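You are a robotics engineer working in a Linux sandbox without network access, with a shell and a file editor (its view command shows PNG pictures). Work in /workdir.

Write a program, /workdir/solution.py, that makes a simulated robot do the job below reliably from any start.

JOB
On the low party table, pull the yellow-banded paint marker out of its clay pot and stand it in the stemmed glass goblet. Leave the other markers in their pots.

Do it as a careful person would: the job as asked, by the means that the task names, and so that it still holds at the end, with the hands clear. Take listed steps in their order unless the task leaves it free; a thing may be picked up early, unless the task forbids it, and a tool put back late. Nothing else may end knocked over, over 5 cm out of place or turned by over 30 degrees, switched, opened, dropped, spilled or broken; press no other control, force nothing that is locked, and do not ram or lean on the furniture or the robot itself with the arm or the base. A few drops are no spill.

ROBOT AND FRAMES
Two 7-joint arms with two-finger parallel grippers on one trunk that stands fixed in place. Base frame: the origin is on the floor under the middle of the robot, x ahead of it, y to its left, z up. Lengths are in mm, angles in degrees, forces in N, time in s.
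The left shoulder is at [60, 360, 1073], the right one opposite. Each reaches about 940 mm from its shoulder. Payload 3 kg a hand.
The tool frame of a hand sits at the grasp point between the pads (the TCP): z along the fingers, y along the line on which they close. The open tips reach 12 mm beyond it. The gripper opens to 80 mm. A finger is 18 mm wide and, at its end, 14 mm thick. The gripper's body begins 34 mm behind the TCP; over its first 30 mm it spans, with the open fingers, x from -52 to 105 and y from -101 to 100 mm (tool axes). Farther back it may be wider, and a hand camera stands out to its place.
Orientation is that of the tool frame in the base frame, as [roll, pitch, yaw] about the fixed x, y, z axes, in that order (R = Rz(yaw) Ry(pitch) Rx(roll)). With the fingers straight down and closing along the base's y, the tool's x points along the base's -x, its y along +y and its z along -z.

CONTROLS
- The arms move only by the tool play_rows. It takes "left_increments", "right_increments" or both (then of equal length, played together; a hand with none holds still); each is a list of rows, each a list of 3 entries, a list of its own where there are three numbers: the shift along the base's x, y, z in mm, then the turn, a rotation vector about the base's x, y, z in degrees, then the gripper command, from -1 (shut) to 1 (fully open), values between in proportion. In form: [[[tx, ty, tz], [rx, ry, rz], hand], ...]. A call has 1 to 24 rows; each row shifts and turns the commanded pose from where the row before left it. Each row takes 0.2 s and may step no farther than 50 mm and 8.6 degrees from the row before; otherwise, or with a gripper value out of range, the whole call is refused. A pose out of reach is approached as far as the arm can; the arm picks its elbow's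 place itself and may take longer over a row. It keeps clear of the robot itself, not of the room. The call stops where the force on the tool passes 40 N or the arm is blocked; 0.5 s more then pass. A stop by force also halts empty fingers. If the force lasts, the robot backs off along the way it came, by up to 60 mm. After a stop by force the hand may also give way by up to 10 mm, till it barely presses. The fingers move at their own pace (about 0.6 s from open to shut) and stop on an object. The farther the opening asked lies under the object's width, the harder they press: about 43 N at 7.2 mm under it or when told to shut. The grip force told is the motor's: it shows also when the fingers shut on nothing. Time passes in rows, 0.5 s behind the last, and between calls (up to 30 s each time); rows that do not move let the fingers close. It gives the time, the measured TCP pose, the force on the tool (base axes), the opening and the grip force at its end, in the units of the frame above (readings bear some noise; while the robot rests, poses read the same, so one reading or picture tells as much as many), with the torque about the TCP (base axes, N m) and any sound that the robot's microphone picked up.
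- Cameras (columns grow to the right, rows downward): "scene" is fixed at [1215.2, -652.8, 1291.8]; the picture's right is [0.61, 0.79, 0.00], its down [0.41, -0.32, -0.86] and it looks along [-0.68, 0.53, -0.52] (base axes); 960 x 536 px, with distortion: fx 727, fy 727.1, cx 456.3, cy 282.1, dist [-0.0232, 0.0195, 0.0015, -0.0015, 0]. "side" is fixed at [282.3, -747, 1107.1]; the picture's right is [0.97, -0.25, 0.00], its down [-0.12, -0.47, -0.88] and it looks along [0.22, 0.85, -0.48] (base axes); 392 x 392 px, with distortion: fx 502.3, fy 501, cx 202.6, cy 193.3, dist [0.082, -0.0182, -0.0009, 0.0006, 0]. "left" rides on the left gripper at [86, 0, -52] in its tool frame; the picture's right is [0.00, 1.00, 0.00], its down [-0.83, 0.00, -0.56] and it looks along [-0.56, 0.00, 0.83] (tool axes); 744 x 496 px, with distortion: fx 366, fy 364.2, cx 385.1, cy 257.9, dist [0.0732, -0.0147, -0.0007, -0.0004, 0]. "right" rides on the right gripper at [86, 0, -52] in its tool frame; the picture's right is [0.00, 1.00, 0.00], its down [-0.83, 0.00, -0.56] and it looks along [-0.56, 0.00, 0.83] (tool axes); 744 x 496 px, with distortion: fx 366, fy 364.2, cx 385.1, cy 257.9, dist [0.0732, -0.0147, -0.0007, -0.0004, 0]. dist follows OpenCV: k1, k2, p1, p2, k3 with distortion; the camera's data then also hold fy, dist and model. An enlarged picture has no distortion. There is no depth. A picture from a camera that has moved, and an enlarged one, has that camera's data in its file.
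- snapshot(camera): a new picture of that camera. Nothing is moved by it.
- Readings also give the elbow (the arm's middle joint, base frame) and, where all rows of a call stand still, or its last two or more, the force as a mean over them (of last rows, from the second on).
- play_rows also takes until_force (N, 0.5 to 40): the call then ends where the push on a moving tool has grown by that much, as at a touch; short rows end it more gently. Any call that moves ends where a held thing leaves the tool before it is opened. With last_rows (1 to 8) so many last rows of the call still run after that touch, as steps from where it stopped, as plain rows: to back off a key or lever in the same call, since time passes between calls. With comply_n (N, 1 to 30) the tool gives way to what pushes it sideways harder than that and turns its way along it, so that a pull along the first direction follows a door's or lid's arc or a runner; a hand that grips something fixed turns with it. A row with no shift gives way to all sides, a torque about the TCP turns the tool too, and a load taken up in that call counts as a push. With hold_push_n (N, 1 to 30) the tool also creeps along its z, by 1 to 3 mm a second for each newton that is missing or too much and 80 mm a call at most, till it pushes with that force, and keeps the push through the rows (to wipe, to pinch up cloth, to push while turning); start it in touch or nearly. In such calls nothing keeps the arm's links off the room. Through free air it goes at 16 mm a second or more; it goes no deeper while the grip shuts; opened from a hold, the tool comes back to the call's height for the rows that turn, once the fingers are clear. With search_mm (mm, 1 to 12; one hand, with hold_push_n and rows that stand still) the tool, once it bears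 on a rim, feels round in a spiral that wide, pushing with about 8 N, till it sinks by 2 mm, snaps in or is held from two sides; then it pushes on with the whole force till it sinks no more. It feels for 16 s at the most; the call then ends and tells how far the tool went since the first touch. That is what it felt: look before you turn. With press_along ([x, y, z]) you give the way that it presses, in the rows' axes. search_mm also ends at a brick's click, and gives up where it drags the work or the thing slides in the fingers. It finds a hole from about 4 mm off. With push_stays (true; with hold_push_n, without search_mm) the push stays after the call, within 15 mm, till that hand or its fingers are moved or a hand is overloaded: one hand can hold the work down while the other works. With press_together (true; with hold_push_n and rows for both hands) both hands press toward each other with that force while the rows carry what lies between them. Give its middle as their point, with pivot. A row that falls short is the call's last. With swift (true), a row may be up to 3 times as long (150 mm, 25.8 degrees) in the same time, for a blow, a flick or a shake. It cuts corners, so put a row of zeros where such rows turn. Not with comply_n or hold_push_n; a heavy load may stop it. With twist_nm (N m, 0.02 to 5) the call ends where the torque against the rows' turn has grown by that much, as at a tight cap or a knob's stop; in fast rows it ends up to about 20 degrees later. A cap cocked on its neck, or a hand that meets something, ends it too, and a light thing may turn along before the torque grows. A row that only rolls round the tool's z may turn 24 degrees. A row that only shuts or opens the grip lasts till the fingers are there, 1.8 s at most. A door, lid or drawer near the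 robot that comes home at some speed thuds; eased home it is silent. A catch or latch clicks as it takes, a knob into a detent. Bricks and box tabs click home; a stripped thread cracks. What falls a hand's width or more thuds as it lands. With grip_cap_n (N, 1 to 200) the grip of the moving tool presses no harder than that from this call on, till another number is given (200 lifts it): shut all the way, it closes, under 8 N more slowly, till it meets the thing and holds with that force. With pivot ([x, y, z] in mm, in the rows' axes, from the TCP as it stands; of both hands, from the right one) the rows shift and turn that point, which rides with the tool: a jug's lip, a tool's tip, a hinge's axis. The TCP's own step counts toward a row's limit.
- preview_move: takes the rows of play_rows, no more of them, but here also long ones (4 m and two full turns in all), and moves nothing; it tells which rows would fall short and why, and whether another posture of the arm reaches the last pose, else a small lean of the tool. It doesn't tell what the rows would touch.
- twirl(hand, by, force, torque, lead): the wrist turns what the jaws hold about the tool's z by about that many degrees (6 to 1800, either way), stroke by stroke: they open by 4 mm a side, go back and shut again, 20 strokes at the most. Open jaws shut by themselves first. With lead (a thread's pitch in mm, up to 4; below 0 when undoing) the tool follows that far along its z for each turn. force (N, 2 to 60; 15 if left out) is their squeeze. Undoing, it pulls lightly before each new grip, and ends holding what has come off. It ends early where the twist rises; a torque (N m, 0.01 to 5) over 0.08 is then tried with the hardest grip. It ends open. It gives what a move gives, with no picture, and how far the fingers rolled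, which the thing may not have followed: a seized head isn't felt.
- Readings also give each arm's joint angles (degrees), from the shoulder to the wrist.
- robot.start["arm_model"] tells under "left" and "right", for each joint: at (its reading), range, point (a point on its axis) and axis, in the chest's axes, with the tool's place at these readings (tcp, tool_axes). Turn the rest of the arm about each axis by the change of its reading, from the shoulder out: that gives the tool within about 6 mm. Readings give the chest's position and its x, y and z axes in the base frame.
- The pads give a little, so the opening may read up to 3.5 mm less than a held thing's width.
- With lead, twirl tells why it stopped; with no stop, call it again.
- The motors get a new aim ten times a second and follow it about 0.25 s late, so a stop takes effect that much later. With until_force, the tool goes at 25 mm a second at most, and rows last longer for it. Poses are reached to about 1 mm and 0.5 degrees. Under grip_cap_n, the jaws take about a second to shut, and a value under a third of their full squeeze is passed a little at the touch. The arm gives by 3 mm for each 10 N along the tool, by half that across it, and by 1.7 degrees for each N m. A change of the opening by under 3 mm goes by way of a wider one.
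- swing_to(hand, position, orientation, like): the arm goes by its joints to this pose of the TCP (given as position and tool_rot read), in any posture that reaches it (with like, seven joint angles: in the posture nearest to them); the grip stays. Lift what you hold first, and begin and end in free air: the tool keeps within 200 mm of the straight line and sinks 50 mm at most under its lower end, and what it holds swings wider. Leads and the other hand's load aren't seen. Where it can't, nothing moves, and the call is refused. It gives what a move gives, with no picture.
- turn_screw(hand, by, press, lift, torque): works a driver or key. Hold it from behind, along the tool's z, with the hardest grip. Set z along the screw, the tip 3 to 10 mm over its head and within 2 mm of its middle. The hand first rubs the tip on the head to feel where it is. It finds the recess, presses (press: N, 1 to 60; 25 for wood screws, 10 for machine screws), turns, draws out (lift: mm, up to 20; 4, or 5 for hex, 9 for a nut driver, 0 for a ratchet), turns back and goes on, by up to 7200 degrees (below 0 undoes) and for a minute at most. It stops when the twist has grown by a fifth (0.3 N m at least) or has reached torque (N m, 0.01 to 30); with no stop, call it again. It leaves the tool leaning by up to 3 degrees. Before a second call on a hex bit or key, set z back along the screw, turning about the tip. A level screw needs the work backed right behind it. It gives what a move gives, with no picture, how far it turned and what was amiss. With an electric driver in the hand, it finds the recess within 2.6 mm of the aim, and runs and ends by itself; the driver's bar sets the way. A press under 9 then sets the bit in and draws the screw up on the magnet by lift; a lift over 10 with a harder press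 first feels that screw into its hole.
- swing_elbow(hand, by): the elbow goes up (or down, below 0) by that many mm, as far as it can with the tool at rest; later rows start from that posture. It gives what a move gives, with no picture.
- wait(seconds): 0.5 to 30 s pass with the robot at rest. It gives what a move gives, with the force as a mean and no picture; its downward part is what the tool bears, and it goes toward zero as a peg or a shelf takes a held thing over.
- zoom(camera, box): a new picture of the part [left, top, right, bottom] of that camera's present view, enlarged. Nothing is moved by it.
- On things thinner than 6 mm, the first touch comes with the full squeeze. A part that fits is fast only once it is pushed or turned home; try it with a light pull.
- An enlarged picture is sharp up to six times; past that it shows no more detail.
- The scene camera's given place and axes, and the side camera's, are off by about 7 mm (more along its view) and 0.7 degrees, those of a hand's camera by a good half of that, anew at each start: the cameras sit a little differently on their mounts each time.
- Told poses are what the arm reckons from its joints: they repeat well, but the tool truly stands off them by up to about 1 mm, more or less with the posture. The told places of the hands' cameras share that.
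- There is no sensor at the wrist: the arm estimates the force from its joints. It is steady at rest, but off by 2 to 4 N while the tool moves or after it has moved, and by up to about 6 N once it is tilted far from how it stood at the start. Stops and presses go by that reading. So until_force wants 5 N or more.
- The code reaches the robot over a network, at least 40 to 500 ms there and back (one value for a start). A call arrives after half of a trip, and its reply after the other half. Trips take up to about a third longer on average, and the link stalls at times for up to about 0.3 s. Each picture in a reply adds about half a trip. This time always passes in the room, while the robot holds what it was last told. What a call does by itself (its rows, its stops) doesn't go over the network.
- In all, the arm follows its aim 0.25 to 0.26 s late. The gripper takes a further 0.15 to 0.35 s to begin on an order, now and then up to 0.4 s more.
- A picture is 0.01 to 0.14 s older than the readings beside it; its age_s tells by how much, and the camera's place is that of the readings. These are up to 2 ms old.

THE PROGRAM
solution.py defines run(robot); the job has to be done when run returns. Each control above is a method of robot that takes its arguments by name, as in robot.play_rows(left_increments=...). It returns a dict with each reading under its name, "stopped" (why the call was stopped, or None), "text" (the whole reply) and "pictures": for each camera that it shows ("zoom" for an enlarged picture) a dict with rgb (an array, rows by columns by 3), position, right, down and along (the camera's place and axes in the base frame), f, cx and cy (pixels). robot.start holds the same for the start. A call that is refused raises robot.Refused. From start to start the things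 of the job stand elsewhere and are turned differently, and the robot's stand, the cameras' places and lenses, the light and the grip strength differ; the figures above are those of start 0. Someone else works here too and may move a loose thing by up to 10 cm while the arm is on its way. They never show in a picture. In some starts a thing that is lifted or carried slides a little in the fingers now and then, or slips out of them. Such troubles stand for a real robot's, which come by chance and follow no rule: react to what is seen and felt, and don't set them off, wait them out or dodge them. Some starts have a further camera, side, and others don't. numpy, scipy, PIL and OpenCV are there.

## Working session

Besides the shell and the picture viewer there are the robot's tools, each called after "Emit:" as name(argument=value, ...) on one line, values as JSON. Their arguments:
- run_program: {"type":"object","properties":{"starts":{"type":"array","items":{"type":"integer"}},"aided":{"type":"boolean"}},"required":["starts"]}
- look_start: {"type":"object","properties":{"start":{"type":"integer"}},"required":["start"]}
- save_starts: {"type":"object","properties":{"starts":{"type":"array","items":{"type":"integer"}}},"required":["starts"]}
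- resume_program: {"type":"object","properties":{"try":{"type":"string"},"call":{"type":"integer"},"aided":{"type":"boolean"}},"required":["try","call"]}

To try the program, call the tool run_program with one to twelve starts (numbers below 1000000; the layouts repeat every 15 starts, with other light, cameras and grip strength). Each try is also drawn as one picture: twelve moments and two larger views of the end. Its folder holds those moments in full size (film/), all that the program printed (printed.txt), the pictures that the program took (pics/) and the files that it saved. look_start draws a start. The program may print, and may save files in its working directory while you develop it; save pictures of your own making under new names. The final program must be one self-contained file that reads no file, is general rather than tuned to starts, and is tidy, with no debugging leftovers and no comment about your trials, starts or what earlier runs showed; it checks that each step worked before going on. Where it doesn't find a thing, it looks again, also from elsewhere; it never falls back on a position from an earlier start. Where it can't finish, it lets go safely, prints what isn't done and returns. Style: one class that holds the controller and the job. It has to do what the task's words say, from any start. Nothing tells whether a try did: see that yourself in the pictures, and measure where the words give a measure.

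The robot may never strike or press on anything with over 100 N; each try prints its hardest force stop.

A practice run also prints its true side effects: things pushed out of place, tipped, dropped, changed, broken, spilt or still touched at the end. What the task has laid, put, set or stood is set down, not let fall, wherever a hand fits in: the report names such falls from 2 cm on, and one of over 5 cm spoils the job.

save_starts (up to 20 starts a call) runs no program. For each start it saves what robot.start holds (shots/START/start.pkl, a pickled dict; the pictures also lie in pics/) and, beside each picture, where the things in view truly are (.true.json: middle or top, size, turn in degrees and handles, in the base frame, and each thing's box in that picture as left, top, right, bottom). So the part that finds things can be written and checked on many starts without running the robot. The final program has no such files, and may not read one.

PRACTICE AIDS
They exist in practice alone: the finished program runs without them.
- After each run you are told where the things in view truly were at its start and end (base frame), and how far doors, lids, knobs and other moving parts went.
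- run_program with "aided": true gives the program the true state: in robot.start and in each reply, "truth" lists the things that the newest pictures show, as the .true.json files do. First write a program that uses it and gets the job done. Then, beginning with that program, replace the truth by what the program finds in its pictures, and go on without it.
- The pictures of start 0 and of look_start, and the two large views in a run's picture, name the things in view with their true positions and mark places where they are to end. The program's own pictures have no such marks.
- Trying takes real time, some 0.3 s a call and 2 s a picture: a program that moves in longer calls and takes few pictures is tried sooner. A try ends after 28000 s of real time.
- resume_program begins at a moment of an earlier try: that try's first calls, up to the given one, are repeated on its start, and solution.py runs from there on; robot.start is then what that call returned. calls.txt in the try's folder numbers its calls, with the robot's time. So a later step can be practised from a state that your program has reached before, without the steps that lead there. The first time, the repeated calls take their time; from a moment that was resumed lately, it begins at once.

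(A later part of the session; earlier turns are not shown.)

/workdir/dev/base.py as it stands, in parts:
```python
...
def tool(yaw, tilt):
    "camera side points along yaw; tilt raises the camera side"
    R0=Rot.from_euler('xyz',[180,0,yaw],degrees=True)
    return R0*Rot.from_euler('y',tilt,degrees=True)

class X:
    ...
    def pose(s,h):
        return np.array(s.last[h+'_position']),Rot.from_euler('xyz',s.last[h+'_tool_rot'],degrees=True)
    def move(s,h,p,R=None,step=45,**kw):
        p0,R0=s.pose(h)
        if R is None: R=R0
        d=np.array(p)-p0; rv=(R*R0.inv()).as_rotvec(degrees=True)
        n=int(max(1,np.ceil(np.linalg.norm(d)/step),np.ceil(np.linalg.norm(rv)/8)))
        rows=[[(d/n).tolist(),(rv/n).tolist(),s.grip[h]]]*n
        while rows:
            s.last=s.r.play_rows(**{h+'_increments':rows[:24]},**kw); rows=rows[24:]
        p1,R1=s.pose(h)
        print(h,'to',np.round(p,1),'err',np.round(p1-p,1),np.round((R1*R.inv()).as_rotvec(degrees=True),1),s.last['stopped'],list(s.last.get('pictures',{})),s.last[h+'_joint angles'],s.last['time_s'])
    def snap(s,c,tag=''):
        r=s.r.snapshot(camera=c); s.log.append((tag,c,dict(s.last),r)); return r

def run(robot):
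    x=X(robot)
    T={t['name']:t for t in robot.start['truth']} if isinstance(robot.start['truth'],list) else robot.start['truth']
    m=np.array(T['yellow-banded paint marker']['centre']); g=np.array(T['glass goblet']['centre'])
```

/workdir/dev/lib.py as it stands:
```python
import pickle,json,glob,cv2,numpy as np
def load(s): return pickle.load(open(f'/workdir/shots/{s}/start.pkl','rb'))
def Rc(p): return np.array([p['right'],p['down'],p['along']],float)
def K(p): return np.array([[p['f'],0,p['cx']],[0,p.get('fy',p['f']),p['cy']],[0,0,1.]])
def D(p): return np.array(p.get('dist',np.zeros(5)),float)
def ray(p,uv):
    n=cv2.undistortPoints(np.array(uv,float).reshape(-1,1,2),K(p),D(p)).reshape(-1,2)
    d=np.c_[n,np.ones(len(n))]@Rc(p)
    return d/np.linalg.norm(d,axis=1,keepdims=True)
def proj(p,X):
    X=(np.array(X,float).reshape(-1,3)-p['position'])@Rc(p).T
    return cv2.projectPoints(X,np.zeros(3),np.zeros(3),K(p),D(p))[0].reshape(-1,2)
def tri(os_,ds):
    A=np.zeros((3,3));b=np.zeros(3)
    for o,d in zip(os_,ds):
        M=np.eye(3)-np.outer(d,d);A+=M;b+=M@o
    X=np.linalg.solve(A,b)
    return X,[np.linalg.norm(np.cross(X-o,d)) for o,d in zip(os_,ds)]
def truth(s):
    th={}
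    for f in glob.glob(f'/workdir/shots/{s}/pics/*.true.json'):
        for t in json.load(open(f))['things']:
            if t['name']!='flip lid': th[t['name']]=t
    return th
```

Emit:
run_program(starts=[0], aided=true)

```text
start 0: the program ran to its end; ended at 20 s after 19 calls; force stops 0; side effects: none; picture: runs/003_start0/film.png
truly, at the start (base frame, mm): yellow-banded paint marker middle [461.0, -115.0, 474.0], turned 89.0 degrees; glass goblet middle [587.0, 28.0, 490.0], turned -29.0 degrees; flip lid middle [473.0, 207.0, 548.0], turned to -0.0 degrees (shut 0.0, open 150.0); flip lid middle [525.0, 253.0, 548.0], turned to -0.0 degrees (shut 0.0, open 150.0); flip lid middle [490.0, 239.0, 548.0], turned to -0.0 degrees (shut 0.0, open 150.0); flip lid middle [437.0, 211.0, 548.0], turned to -0.0 degrees (shut 0.0, open 150.0); flip lid middle [524.0, 291.0, 548.0], turned to -0.0 degrees (shut 0.0, open 150.0); flip lid middle [457.0, 268.0, 548.0], turned to -0.0 degrees (shut 0.0, open 150.0); flip lid middle [429.0, 247.0, 548.0], turned to -0.0 degrees (shut 0.0, open 150.0); flip lid middle [483.0, 294.0, 548.0], turned to -0.0 degrees (shut 0.0, open 150.0); flip lid middle [400.0, 205.0, 548.0], turned to -0.0 degrees (shut 0.0, open 150.0); flip lid middle [551.0, 319.0, 548.0], turned to -0.0 degrees (shut 0.0, open 150.0); flip lid middle [510.0, 330.0, 548.0], turned to -0.0 degrees (shut 0.0, open 150.0); flip lid middle [386.0, 235.0, 548.0], turned to -0.0 degrees (shut 0.0, open 150.0); flip lid middle [398.0, 267.0, 548.0], turned to -0.0 degrees (shut 0.0, open 150.0); flip lid middle [442.0, 313.0, 548.0], turned to -0.0 degrees (shut 0.0, open 150.0)
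truly, at the end (base frame, mm): yellow-banded paint marker middle [461.0, -115.0, 474.0], turned 89.0 degrees; glass goblet middle [587.0, 28.0, 490.0], turned -29.0 degrees; flip lid middle [525.0, 253.0, 548.0], turned to -0.0 degrees (shut 0.0, open 150.0); flip lid middle [490.0, 239.0, 548.0], turned to -0.0 degrees (shut 0.0, open 150.0); flip lid middle [524.0, 291.0, 548.0], turned to -0.0 degrees (shut 0.0, open 150.0); flip lid middle [473.0, 207.0, 548.0], turned to -0.0 degrees (shut 0.0, open 150.0); flip lid middle [551.0, 319.0, 548.0], turned to -0.0 degrees (shut 0.0, open 150.0); flip lid middle [483.0, 294.0, 548.0], turned to -0.0 degrees (shut 0.0, open 150.0); flip lid middle [457.0, 268.0, 548.0], turned to -0.0 degrees (shut 0.0, open 150.0); flip lid middle [510.0, 330.0, 548.0], turned to -0.0 degrees (shut 0.0, open 150.0); flip lid middle [437.0, 211.0, 548.0], turned to -0.0 degrees (shut 0.0, open 150.0); flip lid middle [540.0, 357.0, 548.0], turned to -0.0 degrees (shut 0.0, open 150.0); flip lid middle [429.0, 247.0, 548.0], turned to -0.0 degrees (shut 0.0, open 150.0); paint bottle middle [525.0, 253.0, 497.0], turned 47.0 degrees; flip lid middle [474.0, 342.0, 548.0], turned to -0.0 degrees (shut 0.0, open 150.0); flip lid middle [442.0, 313.0, 548.0], turned to -0.0 degrees (shut 0.0, open 150.0)
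truly, parts that move: flip lid turns from 0 (shut) to 150 (open) degrees: -0 at the start, -0 to -0 on the way, -0 at the end; flip lid turns from 0 (shut) to 150 (open) degrees: -0 at the start, -0 to -0 on the way, -0 at the end; flip lid turns from 0 (shut) to 150 (open) degrees: -0 at the start, -0 to -0 on the way, -0 at the end; flip lid turns from 0 (shut) to 150 (open) degrees: -0 at the start, -0 to -0 on the way, -0 at the end; flip lid turns from 0 (shut) to 150 (open) degrees: -0 at the start, -0 to -0 on the way, -0 at the end; flip lid turns from 0 (shut) to 150 (open) degrees: -0 at the start, -0 to -0 on the way, -0 at the end; flip lid turns from 0 (shut) to 150 (open) degrees: -0 at the start, -0 to -0 on the way, -0 at the end; flip lid turns from 0 (shut) to 150 (open) degrees: -0 at the start, -0 to -0 on the way, -0 at the end
left to [480 330 950] err [ 0.5 -0.9 -0.3] [ 0.2 -0.3 -0.2] None [] [-26.7, 1.2, 11.4, 142.9, 57.4, 70.7, -143.5] 3.2
right to [ 480 -150  850] err [ 0.5 -0.9  0.3] [-0.  -0.1 -0. ] None [] [17.6, 11.0, 8.3, 143.4, -3.7, 25.6, 29.1] 5.5
right to [ 480 -150  850] err [-0.3 -0.3  0.3] [-0.  -0.1 -0. ] None [] [17.7, 11.0, 8.4, 143.5, -3.7, 25.6, 29.2] 6.3
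right to [ 480 -150  850] err [-0.4  1.1  0. ] [-0.4  0.1  0.1] None [] [11.6, 11.4, 14.3, 143.1, -7.0, 26.2, -13.2] 8.9
right to [ 480 -150  850] err [ 0.2  0.1 -0.4] [-0.1  0.1 -0.1] None [] [4.6, 11.9, 20.6, 143.1, -9.5, 26.2, -56.5] 10.7
right to [ 480 -150  850] err [0.9 0.1 0.1] [-0.1  0.4  0.3] None [] [-2.6, 12.6, 27.3, 142.8, -12.8, 26.9, -99.6] 12.5
right to [ 480 -150  850] err [0.1 0.  0.3] [ 0.1 -0.2 -0.3] None [] [4.6, 11.7, 20.6, 143.4, -9.6, 25.7, -56.2] 14.3
right to [ 480 -350  950] err [-0.2 -0.2  0. ] [ 0.1  0.1 -0.1] None [] [-8.1, -10.8, 9.6, 150.8, 3.0, 40.0, -0.8] 17.4
left to [587. 208. 730.] err [-0.1  0.2  0.8] [-0.3  0.4  0.1] None [] [-6.3, 40.6, 17.0, 120.3, 59.2, 29.6, -138.0] 19.6
```

```bash
cd /workdir/dev; cat > ortho.py <<'EOF'
from lib import *
def plane(p,O,U,V,ur,vr,sc,step=20):
    us=np.arange(ur[0],ur[1],1/sc);vs=np.arange(vr[1],vr[0],-1/sc)
    X=np.array(O)+us[None,:,None]*np.array(U)+vs[:,None,None]*np.array(V)
    uv=proj(p,X).reshape(len(vs),len(us),2).astype(np.float32)
    im=cv2.remap(np.ascontiguousarray(p['rgb'][:,:,::-1]),uv[...,0],uv[...,1],cv2.INTER_LINEAR)
    o=im.copy()
    for u in range(int(np.ceil(ur[0]/step))*step,ur[1],step):
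        x=int((u-ur[0])*sc);cv2.line(o,(x,0),(x,len(vs)),(0,255,255),1);cv2.putText(im,str(u),(x-8,12),0,.35,(0,255,0));cv2.putText(o,str(u),(x-8,12),0,.35,(0,255,0))
    for v in range(int(np.ceil(vr[0]/step))*step,vr[1],step):
        y=int((vr[1]-v)*sc);cv2.line(o,(0,y),(len(us),y),(0,255,255),1);cv2.putText(im,str(v),(0,y),0,.35,(0,255,0));cv2.putText(o,str(v),(0,y),0,.35,(0,255,0))
    return cv2.addWeighted(im,.7,o,.3,0)
if __name__=='__main__':
    L=pickle.load(open('../runs/003_start0/log.pkl','rb'))
    H=[plane(r['pictures']['zoom'],l['right_position'],[1,0,0],[0,0,1],(-150,150),(-30,240),2) for t,c,l,r in L if t=='h']
    F=[plane(r['pictures']['zoom'],l['right_position'],[1,0,0],[0,0,1],(-50,50),(-30,60),6,10) for t,c,l,r in L if t=='f']
    G=[r['pictures']['zoom'] for t,c,l,r in L if t in'gv' and t]
    g=plane(G[2],[587,28,0],[1,0,0],[0,0,1],(-50,50),(400,580),3,10)
    v=plane(G[1],[386,-49,0],[1,0,0],[0,0,1],(-75,75),(400,670),2,10)
    cv2.imwrite('a.png',np.vstack([np.hstack(H[:3]),np.hstack([H[3],F[0],g,v])]))
EOF
python3 ortho.py
```

```text
(no output)
```

View /workdir/dev/a.png

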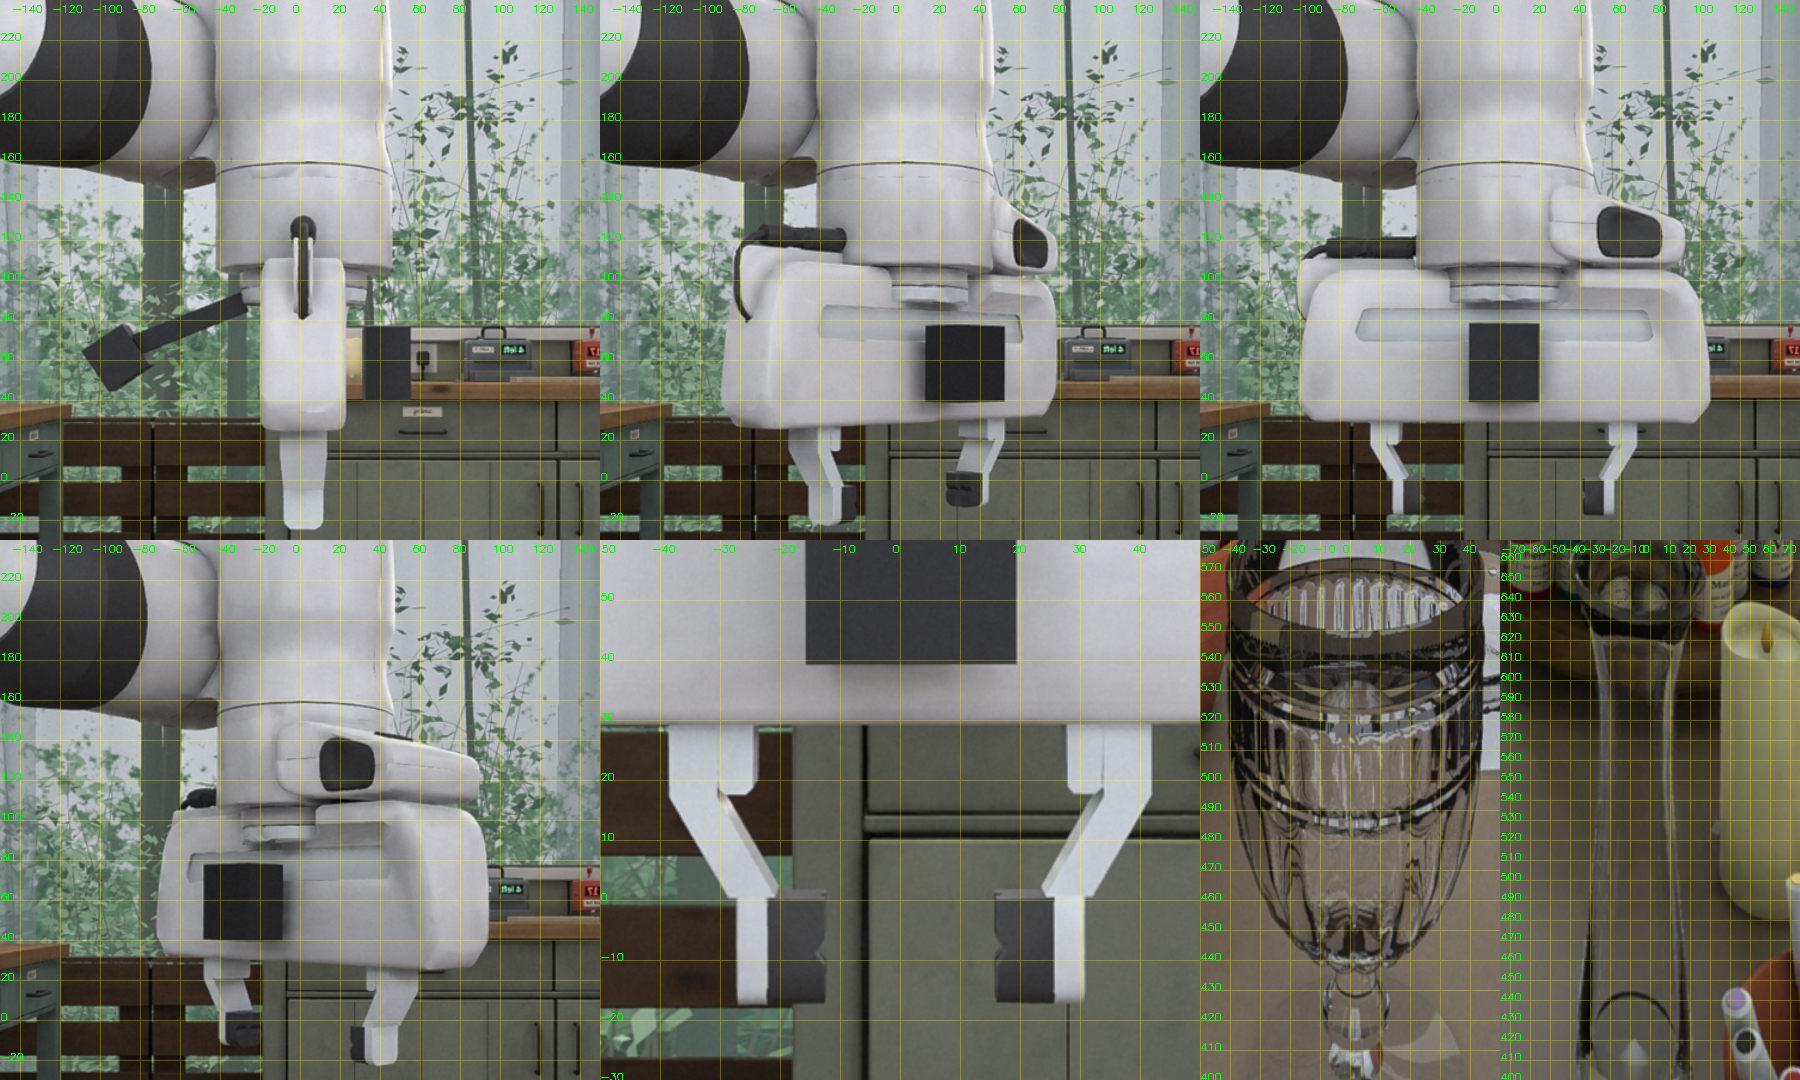

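```bash
cd /workdir; cat dev/base.py | sed -n '1,200p' > /dev/null; python3 - <<'EOF'
s=open('dev/base.py').read()
s=s[:s.index("def run(robot):")]
s=s.replace("""        print(h,'to',np.round(p,1),'err',np.round(p1-p,1),np.round((R1*R.inv()).as_rotvec(degrees=True),1),s.last['stopped'],list(s.last.get('pictures',{})),s.last[h+'_joint angles'],s.last['time_s'])
""","""        if s.last['stopped'] or np.linalg.norm(p1-p)>3: print(h,'to',np.round(p,1),'err',np.round(p1-p,1),s.last['stopped'],s.last['time_s'],s.last[h+'_finger_gap'],s.last[h+'_ft_force'])
""")
s=s.replace("""        r=s.r.snapshot(camera=c); s.log.append((tag,c,dict(s.last),r)); return r
""","""        r=s.r.snapshot(camera=c); s.log.append((tag,c,dict(s.last),r)); s.see(r,tag); return r
    def see(s,r,tag=''):
        for t in r['truth']:
            n=t['name']
            if n=='flip lid' or n=='paint bottle': continue
            if n in s.T and np.linalg.norm(np.array(t['centre'])-s.T[n]['centre'])>2.5: print(tag,s.last['time_s'],n[:12],t['centre'],t['tilt'],t['foot_top_z'],'gap',s.last['right_finger_gap'])
            s.T[n]=t
""")
open('dev/base.py','w').write(s)
s+='''
def run(robot):
    x=X(robot); x.T={}; x.see(robot.start)
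    try: job(x,robot)
    finally: pickle.dump(x.log,open('log.pkl','wb'))
def job(x,robot):
    M=lambda:np.array(x.T['yellow-banded paint marker']['centre']); G=lambda:np.array(x.T['glass goblet']['centre'])
    x.move('left',[480,400,930])
    x.move('right',[520,-130,880],tool(180,30)); x.snap('right','s1')
    x.move('right',[540,20,880],tool(180,25)); x.snap('right','s2')
    ax=np.array([-0.26*0.242,0.96*0.242,0.970])
    R=tool(315,-10)
    z=R.as_matrix()[:,2]; y=np.cross(z,ax); y/=np.linalg.norm(y)
    R=tool(305,-10); Rm=R.as_matrix(); y=Rm[:,1]-ax*(Rm[:,1]@ax); y/=np.linalg.norm(y); z=Rm[:,2]-y*(Rm[:,2]@y); z/=np.linalg.norm(z)
    z=np.array([-0.81*0.19,0.59*0.19,-0.982]); y=np.cross(ax,z); y/=np.linalg.norm(y)
    if y@Rm[:,1]<0:y=-y
    R=Rot.from_matrix(np.c_[np.cross(y,z),y,z])
    gp=lambda:M()+ax*(68-12)
    x.grip['right']=-0.1
    x.move('right',gp()-z*260,R); x.snap('right','p1')
    x.move('right',gp()-z*140,R); x.snap('right','p2')
    x.move('right',gp()-z*45,R); x.snap('right','p3')
    x.move('right',gp(),R,step=15); x.snap('right','p4')
    x.grip['right']=-1
    x.last=robot.play_rows(right_increments=[[[0,0,0],[0,0,0],-1]]); x.snap('right','closed')
    print('gap',x.last['right_finger_gap'],x.last['right_grip_force'],x.last['right_ft_force'])
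    p0=x.pose('right')[0]
    x.move('right',p0-z*200,R,step=20); x.snap('right','lifted')
    if x.last['right_finger_gap']<4: x.snap('scene','lost'); print(x.last['text'][-300:]); return
    d=R.inv().apply(-ax)
    # marker leaning 8 deg
    a=np.degrees(np.arctan2(d[0],d[2]))
    R2=tool(250,-a+8)
    foot=R2.apply(d*124)
    x.move('right',[*(G()[:2]-foot[:2]),610-foot[2]],R2,step=25); x.snap('right','over')
    if x.last['right_finger_gap']<4: x.snap('scene','lost'); print(x.last['text'][-300:]); return
    x.move('right',[*(G()[:2]-foot[:2]),600-foot[2]],R2,step=25); x.snap('right','over2')
    x.move('right',[*(G()[:2]-foot[:2]),490-foot[2]],R2,step=20); x.snap('right','in')
    x.move('right',[*(G()[:2]-foot[:2]),455-foot[2]],R2,step=3,until_force=5); x.snap('right','down')
    x.grip['right']=-0.4
    x.last=robot.play_rows(right_increments=[[[0,0,0],[0,0,0],-0.4]]); x.snap('right','open')
    x.move('right',x.pose('right')[0]+[0,0,60],R2,step=15); x.snap('right','up')
    x.move('right',x.pose('right')[0]+[0,0,90],R2); x.snap('right','up2')
'''
open('solution.py','w').write(s)
EOF
```

```text
(no output)
```

Emit:
run_program(starts=[0], aided=true)

```text
start 0: the program ran to its end; ended at 28 s after 31 calls; force stops 0; side effects: none; picture: runs/004_start0/film.png
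truly, at the start (base frame, mm): yellow-banded paint marker middle [461.0, -115.0, 474.0], turned 89.0 degrees; glass goblet middle [587.0, 28.0, 490.0], turned -29.0 degrees; flip lid middle [473.0, 207.0, 548.0], turned to -0.0 degrees (shut 0.0, open 150.0); flip lid middle [525.0, 253.0, 548.0], turned to -0.0 degrees (shut 0.0, open 150.0); flip lid middle [490.0, 239.0, 548.0], turned to -0.0 degrees (shut 0.0, open 150.0); flip lid middle [437.0, 211.0, 548.0], turned to -0.0 degrees (shut 0.0, open 150.0); flip lid middle [524.0, 291.0, 548.0], turned to -0.0 degrees (shut 0.0, open 150.0); flip lid middle [457.0, 268.0, 548.0], turned to -0.0 degrees (shut 0.0, open 150.0); flip lid middle [429.0, 247.0, 548.0], turned to -0.0 degrees (shut 0.0, open 150.0); flip lid middle [483.0, 294.0, 548.0], turned to -0.0 degrees (shut 0.0, open 150.0); flip lid middle [400.0, 205.0, 548.0], turned to -0.0 degrees (shut 0.0, open 150.0); flip lid middle [551.0, 319.0, 548.0], turned to -0.0 degrees (shut 0.0, open 150.0); flip lid middle [510.0, 330.0, 548.0], turned to -0.0 degrees (shut 0.0, open 150.0); flip lid middle [386.0, 235.0, 548.0], turned to -0.0 degrees (shut 0.0, open 150.0); flip lid middle [398.0, 267.0, 548.0], turned to -0.0 degrees (shut 0.0, open 150.0); flip lid middle [442.0, 313.0, 548.0], turned to -0.0 degrees (shut 0.0, open 150.0)
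truly, at the end (base frame, mm): yellow-banded paint marker middle [595.0, 44.0, 531.0], turned 39.0 degrees; glass goblet middle [586.0, 28.0, 490.0], turned -31.0 degrees; flip lid middle [473.0, 207.0, 548.0], turned to -0.0 degrees (shut 0.0, open 150.0); flameless candle middle [478.0, 60.0, 473.0], turned -120.0 degrees; flip lid middle [525.0, 253.0, 548.0], turned to -0.0 degrees (shut 0.0, open 150.0); flip lid middle [490.0, 239.0, 548.0], turned to -0.0 degrees (shut 0.0, open 150.0); flip lid middle [437.0, 211.0, 548.0], turned to -0.0 degrees (shut 0.0, open 150.0); flip lid middle [400.0, 205.0, 548.0], turned to -0.0 degrees (shut 0.0, open 150.0); carnation posy middle [408.0, 593.0, 603.0], turned 90.0 degrees; paint bottle middle [473.0, 207.0, 497.0], turned 47.0 degrees; flip lid middle [524.0, 291.0, 548.0], turned to -0.0 degrees (shut 0.0, open 150.0); flip lid middle [429.0, 247.0, 548.0], turned to -0.0 degrees (shut 0.0, open 150.0); flip lid middle [457.0, 268.0, 548.0], turned to -0.0 degrees (shut 0.0, open 150.0); purple-banded paint marker middle [505.0, -129.0, 474.0], turned 91.0 degrees; paint bottle middle [525.0, 253.0, 497.0], turned 47.0 degrees; glass bud vase middle [386.0, -49.0, 526.0], turned 90.0 degrees
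truly, parts that move: flip lid turns from 0 (shut) to 150 (open) degrees: -0 at the start, -0 to -0 on the way, -0 at the end; flip lid turns from 0 (shut) to 150 (open) degrees: -0 at the start, -0 to -0 on the way, -0 at the end; flip lid turns from 0 (shut) to 150 (open) degrees: -0 at the start, -0 to -0 on the way, -0 at the end; flip lid turns from 0 (shut) to 150 (open) degrees: -0 at the start, -0 to -0 on the way, -0 at the end; flip lid turns from 0 (shut) to 150 (open) degrees: -0 at the start, -0 to -0 on the way, -0 at the end; flip lid turns from 0 (shut) to 150 (open) degrees: -0 at the start, -0 to -0 on the way, -0 at the end; flip lid turns from 0 (shut) to 150 (open) degrees: -0 at the start, -0 to -0 on the way, -0 at the end; flip lid turns from 0 (shut) to 150 (open) degrees: -0 at the start, -0 to -0 on the way, -0 at the end
gap 11.8 43.2 [1.1, -0.9, -0.1]
lifted 16.5 yellow-bande [491.0, -136.0, 671.0] 14 [603.0, 739.0] gap 11.8
over 18.7 yellow-bande [590.0, 35.0, 679.0] 9 [611.0, 748.0] gap 11.8
over2 19.5 yellow-bande [590.0, 36.0, 667.0] 8 [598.0, 735.0] gap 11.8
in 21.4 yellow-bande [590.0, 36.0, 558.0] 8 [489.0, 626.0] gap 11.8
right to [592.9  44.2 577.7] err [ 0.3 -0.2  9.2] stopped in row 11 (right hand): the force on the tool changed by as much as was asked; the commanded pose now lies on the row's line, as far along as the tool got 24.1 11.8 [0.2, 0.6, -0.1]
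down 24.1 yellow-bande [590.0, 36.0, 532.0] 8 [464.0, 601.0] gap 11.8
open 25.4 yellow-bande [595.0, 44.0, 531.0] 17 [463.0, 598.0] gap 23.8
```

```bash
cd /workdir/dev; cat > sheet.py <<'EOF'
import sys,pickle,cv2,numpy as np
def sheet(ims,cols,w,out):
    h=int(w*2/3); T=[]
    for t,im in ims:
        s=min(w/im.shape[1],h/im.shape[0]); r=cv2.resize(im,None,fx=s,fy=s,interpolation=cv2.INTER_AREA if s<1 else cv2.INTER_LINEAR)[:h,:w]
        o=np.zeros((h,w,3),np.uint8); o[:r.shape[0],:r.shape[1]]=r; cv2.putText(o,str(t),(5,18),0,.6,(0,255,0),2); T.append(o)
    while len(T)%cols: T.append(T[0]*0)
    cv2.imwrite(out,np.vstack([np.hstack(T[i:i+cols]) for i in range(0,len(T),cols)]))
if __name__=='__main__':
    L=pickle.load(open(sys.argv[1]+'/log.pkl','rb'))
    tags=sys.argv[4:]
    sheet([(t,list(r['pictures'].values())[0]['rgb'][:,:,::-1]) for t,c,l,r in L if not tags or t in tags],int(sys.argv[2]),int(sys.argv[3]),'/workdir/dev/a.png')
EOF
python3 sheet.py ../runs/004_start0 3 620 s1 s2 p1 p2 p3 closed lifted over down open up up2
```

```text
(no output)
```

View /workdir/dev/a.png

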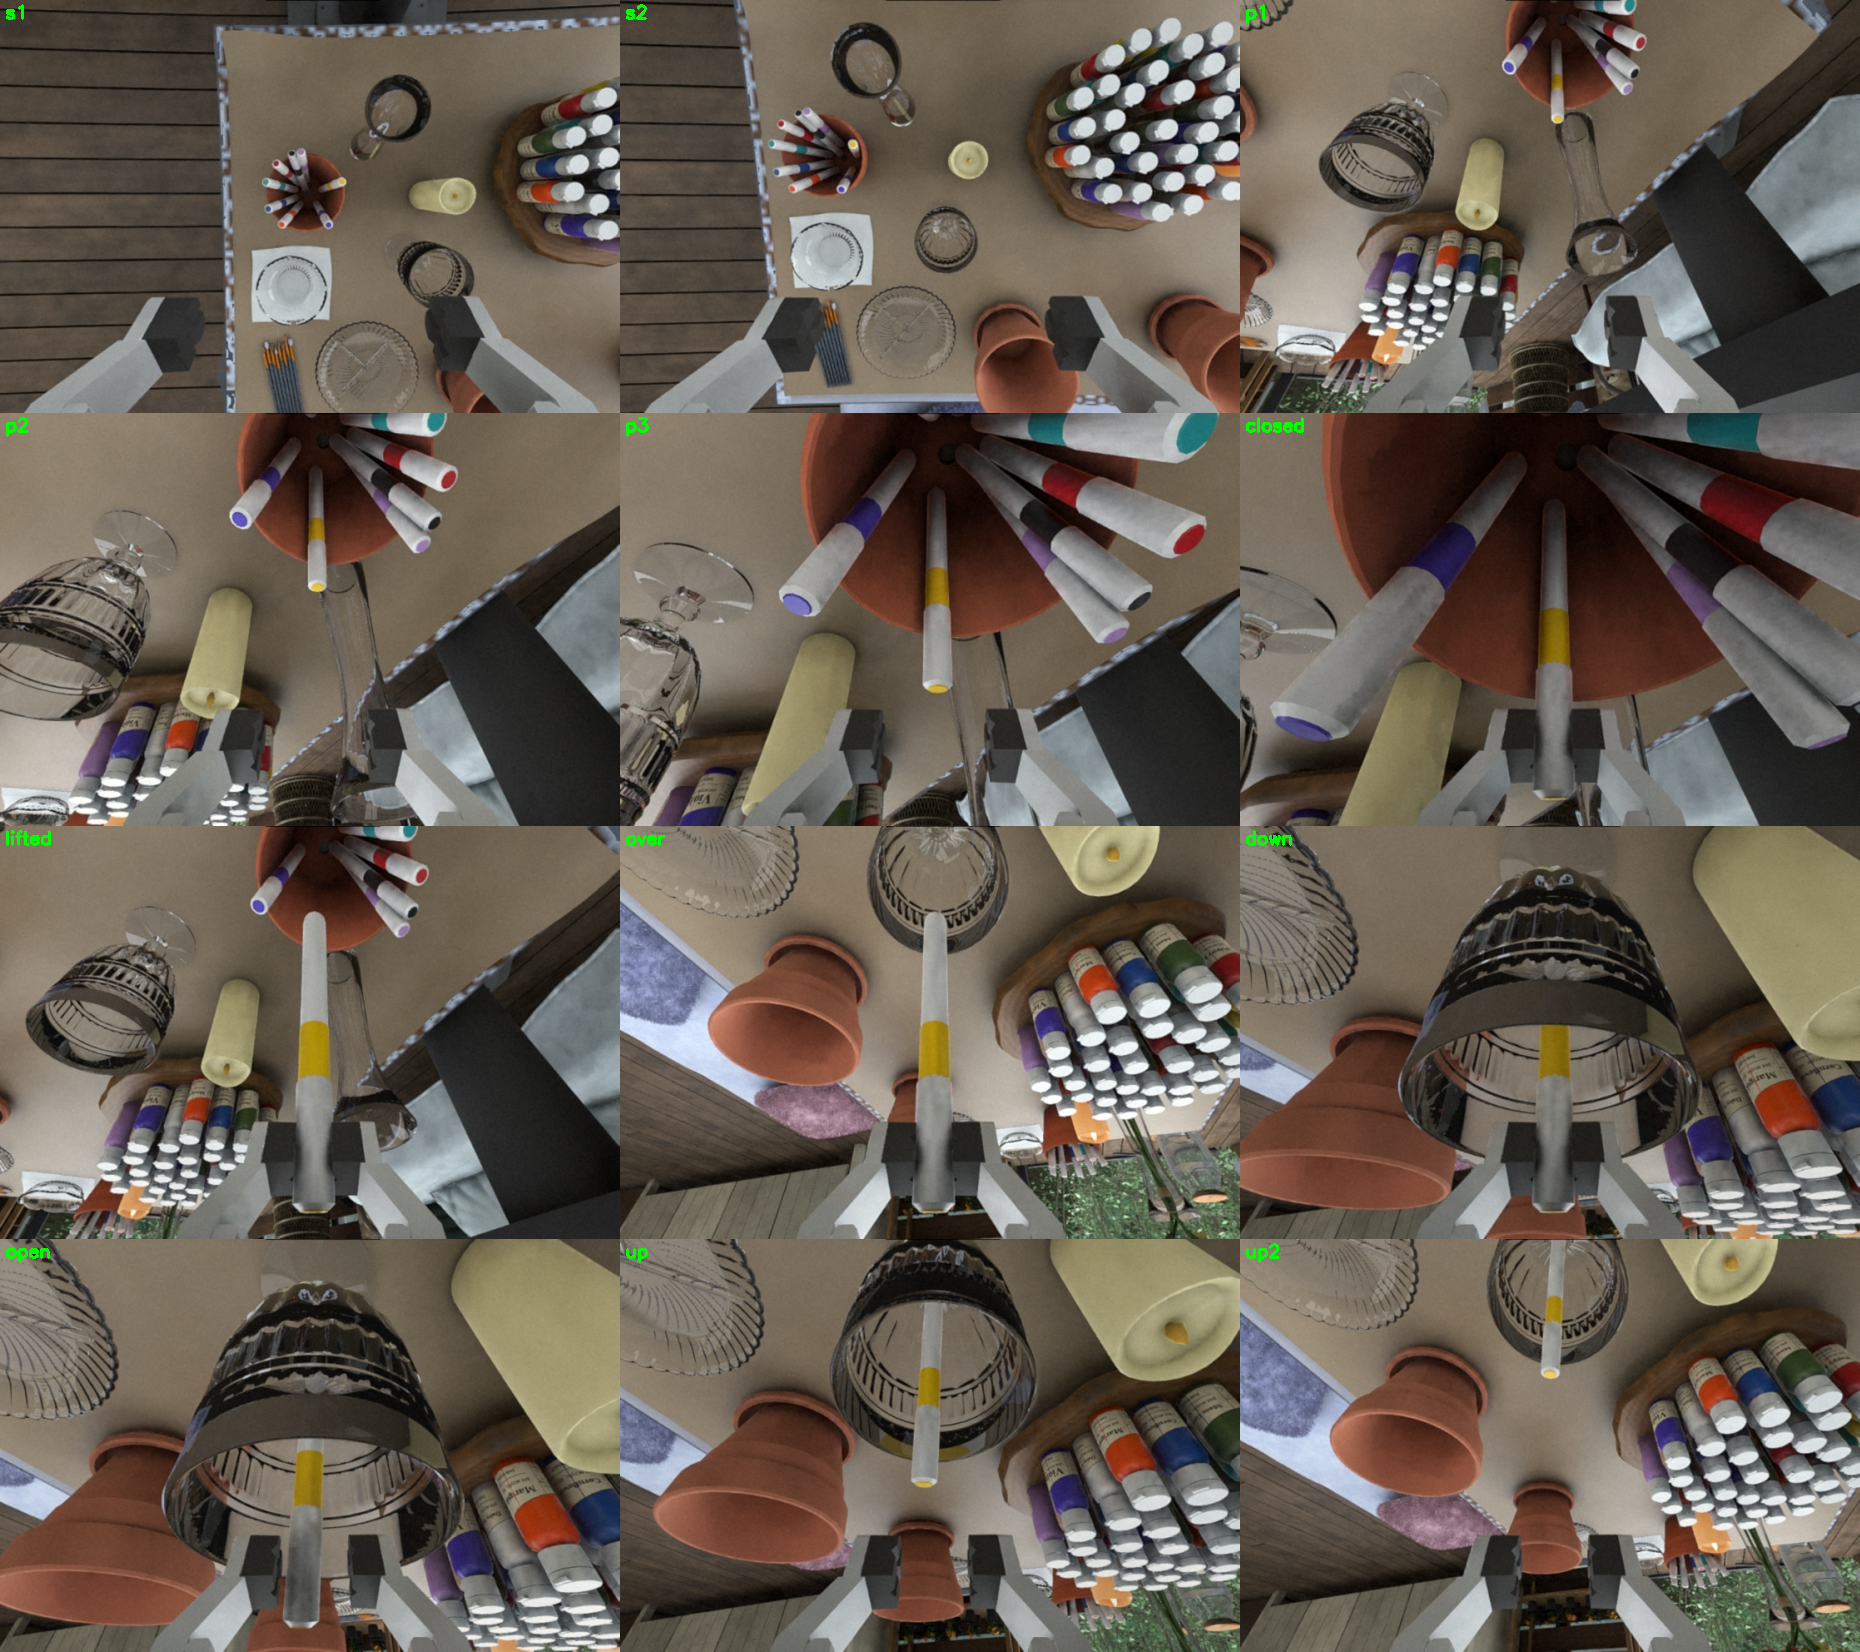

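Emit:
run_program(starts=[1,2,3,4,5,6,7,8,9,10,11,12], aided=true)

```text
start 1: the program ran to its end; ended at 33 s after 31 calls; force stops 0; side effects: none; picture: runs/005_start1/film.png
truly, at the start (base frame, mm): yellow-banded paint marker middle [461.0, -65.0, 474.0], turned 89.0 degrees; glass goblet middle [574.0, 104.0, 490.0], turned -96.0 degrees; flip lid middle [473.0, 257.0, 548.0], turned to -0.0 degrees (shut 0.0, open 150.0); flip lid middle [490.0, 289.0, 548.0], turned to -0.0 degrees (shut 0.0, open 150.0); flip lid middle [525.0, 303.0, 548.0], turned to -0.0 degrees (shut 0.0, open 150.0); flip lid middle [437.0, 261.0, 548.0], turned to -0.0 degrees (shut 0.0, open 150.0); flip lid middle [400.0, 255.0, 548.0], turned to -0.0 degrees (shut 0.0, open 150.0); flip lid middle [524.0, 341.0, 548.0], turned to -0.0 degrees (shut 0.0, open 150.0); flip lid middle [428.0, 297.0, 548.0], turned to -0.0 degrees (shut 0.0, open 150.0); flip lid middle [457.0, 318.0, 548.0], turned to -0.0 degrees (shut 0.0, open 150.0); flip lid middle [483.0, 344.0, 548.0], turned to -0.0 degrees (shut 0.0, open 150.0); flip lid middle [386.0, 286.0, 548.0], turned to -0.0 degrees (shut 0.0, open 150.0); flip lid middle [551.0, 369.0, 548.0], turned to -0.0 degrees (shut 0.0, open 150.0); flip lid middle [398.0, 318.0, 548.0], turned to -0.0 degrees (shut 0.0, open 150.0); flip lid middle [510.0, 380.0, 548.0], turned to -0.0 degrees (shut 0.0, open 150.0); flip lid middle [442.0, 363.0, 548.0], turned to -0.0 degrees (shut 0.0, open 150.0)
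truly, at the end (base frame, mm): yellow-banded paint marker middle [584.0, 121.0, 531.0], turned 38.0 degrees; glass goblet middle [574.0, 104.0, 490.0], turned -95.0 degrees; flip lid middle [473.0, 257.0, 548.0], turned to -0.0 degrees (shut 0.0, open 150.0); flip lid middle [525.0, 303.0, 548.0], turned to -0.0 degrees (shut 0.0, open 150.0); flip lid middle [490.0, 289.0, 548.0], turned to -0.0 degrees (shut 0.0, open 150.0); flip lid middle [437.0, 261.0, 548.0], turned to -0.0 degrees (shut 0.0, open 150.0); flameless candle middle [478.0, 110.0, 473.0], turned -120.0 degrees; flip lid middle [400.0, 255.0, 548.0], turned to -0.0 degrees (shut 0.0, open 150.0); flip lid middle [524.0, 341.0, 548.0], turned to -0.0 degrees (shut 0.0, open 150.0); paint bottle middle [473.0, 258.0, 497.0], turned 47.0 degrees; flip lid middle [428.0, 297.0, 548.0], turned to -0.0 degrees (shut 0.0, open 150.0); flip lid middle [457.0, 318.0, 548.0], turned to -0.0 degrees (shut 0.0, open 150.0); flip lid middle [483.0, 344.0, 548.0], turned to -0.0 degrees (shut 0.0, open 150.0); paint bottle middle [525.0, 303.0, 497.0], turned 47.0 degrees; paint bottle middle [489.0, 290.0, 497.0], turned 64.0 degrees; flip lid middle [551.0, 369.0, 548.0], turned to -0.0 degrees (shut 0.0, open 150.0)
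truly, parts that move: flip lid turns from 0 (shut) to 150 (open) degrees: -0 at the start, -0 to -0 on the way, -0 at the end; flip lid turns from 0 (shut) to 150 (open) degrees: -0 at the start, -0 to -0 on the way, -0 at the end; flip lid turns from 0 (shut) to 150 (open) degrees: -0 at the start, -0 to -0 on the way, -0 at the end; flip lid turns from 0 (shut) to 150 (open) degrees: -0 at the start, -0 to -0 on the way, -0 at the end; flip lid turns from 0 (shut) to 150 (open) degrees: -0 at the start, -0 to -0 on the way, -0 at the end; flip lid turns from 0 (shut) to 150 (open) degrees: -0 at the start, -0 to -0 on the way, -0 at the end; flip lid turns from 0 (shut) to 150 (open) degrees: -0 at the start, -0 to -0 on the way, -0 at the end; flip lid turns from 0 (shut) to 150 (open) degrees: -0 at the start, -0 to -0 on the way, -0 at the end
gap 11.7 40.2 [2.0, -1.9, -0.5]
lifted 19.9 yellow-bande [491.0, -87.0, 671.0] 14 [603.0, 739.0] gap 11.7
over 22.4 yellow-bande [577.0, 114.0, 679.0] 8 [610.0, 747.0] gap 11.7
over2 23.5 yellow-bande [579.0, 113.0, 667.0] 8 [599.0, 736.0] gap 11.7
in 25.5 yellow-bande [577.0, 114.0, 557.0] 7 [489.0, 626.0] gap 11.7
right to [579.9 120.2 577.7] err [0.  0.7 9.4] stopped in row 11 (right hand): the force on the tool changed by as much as was asked; the commanded pose now lies on the row's line, as far along as the tool got 28.5 11.7 [-1.2, 0.9, 2.6]
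down 28.5 yellow-bande [578.0, 114.0, 532.0] 7 [464.0, 601.0] gap 11.7
open 29.8 yellow-bande [585.0, 121.0, 531.0] 15 [464.0, 599.0] gap 23.6

start 2: the program ran to its end; ended at 30 s after 31 calls; force stops 0; side effects: none; picture: runs/005_start2/film.png
truly, at the start (base frame, mm): yellow-banded paint marker middle [511.0, -114.0, 474.0], turned 89.0 degrees; glass goblet middle [621.0, 52.0, 490.0], turned 5.0 degrees; flip lid middle [575.0, 253.0, 548.0], turned to -0.0 degrees (shut 0.0, open 150.0); flip lid middle [540.0, 239.0, 548.0], turned to -0.0 degrees (shut 0.0, open 150.0); flip lid middle [523.0, 207.0, 548.0], turned to -0.0 degrees (shut 0.0, open 150.0); flip lid middle [574.0, 291.0, 548.0], turned to -0.0 degrees (shut 0.0, open 150.0); flip lid middle [507.0, 268.0, 548.0], turned to -0.0 degrees (shut 0.0, open 150.0); flip lid middle [533.0, 294.0, 548.0], turned to -0.0 degrees (shut 0.0, open 150.0); flip lid middle [487.0, 211.0, 548.0], turned to -0.0 degrees (shut 0.0, open 150.0); flip lid middle [479.0, 247.0, 548.0], turned to -0.0 degrees (shut 0.0, open 150.0); flip lid middle [601.0, 319.0, 548.0], turned to -0.0 degrees (shut 0.0, open 150.0); flip lid middle [560.0, 330.0, 548.0], turned to -0.0 degrees (shut 0.0, open 150.0); flip lid middle [492.0, 313.0, 548.0], turned to -0.0 degrees (shut 0.0, open 150.0); flip lid middle [450.0, 205.0, 548.0], turned to -0.0 degrees (shut 0.0, open 150.0); flip lid middle [524.0, 342.0, 548.0], turned to -0.0 degrees (shut 0.0, open 150.0); flip lid middle [448.0, 268.0, 548.0], turned to -0.0 degrees (shut 0.0, open 150.0)
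truly, at the end (base frame, mm): yellow-banded paint marker middle [629.0, 69.0, 531.0], turned 33.0 degrees; glass goblet middle [620.0, 52.0, 490.0], turned 3.0 degrees; flip lid middle [523.0, 207.0, 548.0], turned to -0.0 degrees (shut 0.0, open 150.0); flip lid middle [575.0, 253.0, 548.0], turned to -0.0 degrees (shut 0.0, open 150.0); flip lid middle [540.0, 239.0, 548.0], turned to -0.0 degrees (shut 0.0, open 150.0); flip lid middle [487.0, 211.0, 548.0], turned to -0.0 degrees (shut 0.0, open 150.0); flameless candle middle [528.0, 60.0, 473.0], turned -120.0 degrees; flip lid middle [450.0, 205.0, 548.0], turned to -0.0 degrees (shut 0.0, open 150.0); flip lid middle [574.0, 291.0, 548.0], turned to -0.0 degrees (shut 0.0, open 150.0); paint bottle middle [523.0, 208.0, 497.0], turned 47.0 degrees; flip lid middle [479.0, 247.0, 548.0], turned to -0.0 degrees (shut 0.0, open 150.0); flip lid middle [507.0, 268.0, 548.0], turned to -0.0 degrees (shut 0.0, open 150.0); carnation posy middle [457.0, 593.0, 603.0], turned 90.0 degrees; flip lid middle [533.0, 294.0, 548.0], turned to -0.0 degrees (shut 0.0, open 150.0); paint bottle middle [575.0, 253.0, 497.0], turned 47.0 degrees; paint bottle middle [539.0, 240.0, 497.0], turned 64.0 degrees
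truly, parts that move: flip lid turns from 0 (shut) to 150 (open) degrees: -0 at the start, -0 to -0 on the way, -0 at the end; flip lid turns from 0 (shut) to 150 (open) degrees: -0 at the start, -0 to -0 on the way, -0 at the end; flip lid turns from 0 (shut) to 150 (open) degrees: -0 at the start, -0 to -0 on the way, -0 at the end; flip lid turns from 0 (shut) to 150 (open) degrees: -0 at the start, -0 to -0 on the way, -0 at the end; flip lid turns from 0 (shut) to 150 (open) degrees: -0 at the start, -0 to -0 on the way, -0 at the end; flip lid turns from 0 (shut) to 150 (open) degrees: -0 at the start, -0 to -0 on the way, -0 at the end; flip lid turns from 0 (shut) to 150 (open) degrees: -0 at the start, -0 to -0 on the way, -0 at the end; flip lid turns from 0 (shut) to 150 (open) degrees: -0 at the start, -0 to -0 on the way, -0 at the end
gap 11.6 43.1 [0.3, 0.3, 0.6]
lifted 16.8 yellow-bande [541.0, -136.0, 671.0] 13 [603.0, 739.0] gap 11.6
over 19.4 yellow-bande [623.0, 61.0, 678.0] 7 [609.0, 746.0] gap 11.6
over2 20.3 yellow-bande [624.0, 59.0, 668.0] 7 [600.0, 737.0] gap 11.6
in 22.4 yellow-bande [624.0, 60.0, 557.0] 8 [488.0, 625.0] gap 11.6
right to [626.9  68.2 577.7] err [0.7 1.1 9.7] stopped in row 11 (right hand): the force on the tool changed by as much as was asked; the commanded pose now lies on the row's line, as far along as the tool got 25.3 11.6 [-0.2, 0.8, 1.2]
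down 25.3 yellow-bande [624.0, 61.0, 532.0] 8 [464.0, 601.0] gap 11.6
open 27.0 yellow-bande [630.0, 70.0, 531.0] 16 [463.0, 598.0] gap 23.5

start 3: the program ran to its end; ended at 35 s after 31 calls; force stops 0; side effects: none; picture: runs/005_start3/film.png
truly, at the start (base frame, mm): yellow-banded paint marker middle [461.0, -65.0, 474.0], turned 89.0 degrees; glass goblet middle [599.0, 75.0, 490.0], turned 47.0 degrees; flip lid middle [525.0, 303.0, 548.0], turned to -0.0 degrees (shut 0.0, open 150.0); flip lid middle [524.0, 341.0, 548.0], turned to -0.0 degrees (shut 0.0, open 150.0); flip lid middle [551.0, 369.0, 548.0], turned to -0.0 degrees (shut 0.0, open 150.0); flip lid middle [490.0, 289.0, 548.0], turned to -0.0 degrees (shut 0.0, open 150.0); flip lid middle [473.0, 257.0, 548.0], turned to -0.0 degrees (shut 0.0, open 150.0); flip lid middle [483.0, 344.0, 548.0], turned to -0.0 degrees (shut 0.0, open 150.0); flip lid middle [510.0, 380.0, 548.0], turned to -0.0 degrees (shut 0.0, open 150.0); flip lid middle [540.0, 408.0, 548.0], turned to -0.0 degrees (shut 0.0, open 150.0); flip lid middle [457.0, 318.0, 548.0], turned to -0.0 degrees (shut 0.0, open 150.0); flip lid middle [437.0, 261.0, 548.0], turned to -0.0 degrees (shut 0.0, open 150.0); flip lid middle [428.0, 297.0, 548.0], turned to -0.0 degrees (shut 0.0, open 150.0); flip lid middle [474.0, 392.0, 548.0], turned to -0.0 degrees (shut 0.0, open 150.0); flip lid middle [500.0, 417.0, 548.0], turned to -0.0 degrees (shut 0.0, open 150.0); paint bottle middle [525.0, 303.0, 497.0], turned 47.0 degrees
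truly, at the end (base frame, mm): yellow-banded paint marker middle [609.0, 91.0, 531.0], turned 32.0 degrees; glass goblet middle [600.0, 75.0, 490.0], turned 50.0 degrees; flip lid middle [473.0, 257.0, 548.0], turned to -0.0 degrees (shut 0.0, open 150.0); flameless candle middle [478.0, 110.0, 473.0], turned -120.0 degrees; flip lid middle [525.0, 303.0, 548.0], turned to -0.0 degrees (shut 0.0, open 150.0); flip lid middle [490.0, 289.0, 548.0], turned to -0.0 degrees (shut 0.0, open 150.0); flip lid middle [437.0, 261.0, 548.0], turned to -0.0 degrees (shut 0.0, open 150.0); paint bottle middle [473.0, 258.0, 497.0], turned 47.0 degrees; flip lid middle [400.0, 255.0, 548.0], turned to -0.0 degrees (shut 0.0, open 150.0); flip lid middle [524.0, 341.0, 548.0], turned to -0.0 degrees (shut 0.0, open 150.0); purple-banded paint marker middle [505.0, -79.0, 474.0], turned 91.0 degrees; flip lid middle [457.0, 318.0, 548.0], turned to -0.0 degrees (shut 0.0, open 150.0); flip lid middle [428.0, 297.0, 548.0], turned to -0.0 degrees (shut 0.0, open 150.0); paint bottle middle [525.0, 303.0, 497.0], turned 47.0 degrees; paint bottle middle [489.0, 290.0, 497.0], turned 64.0 degrees; glass bud vase middle [386.0, 1.0, 526.0], turned 90.0 degrees
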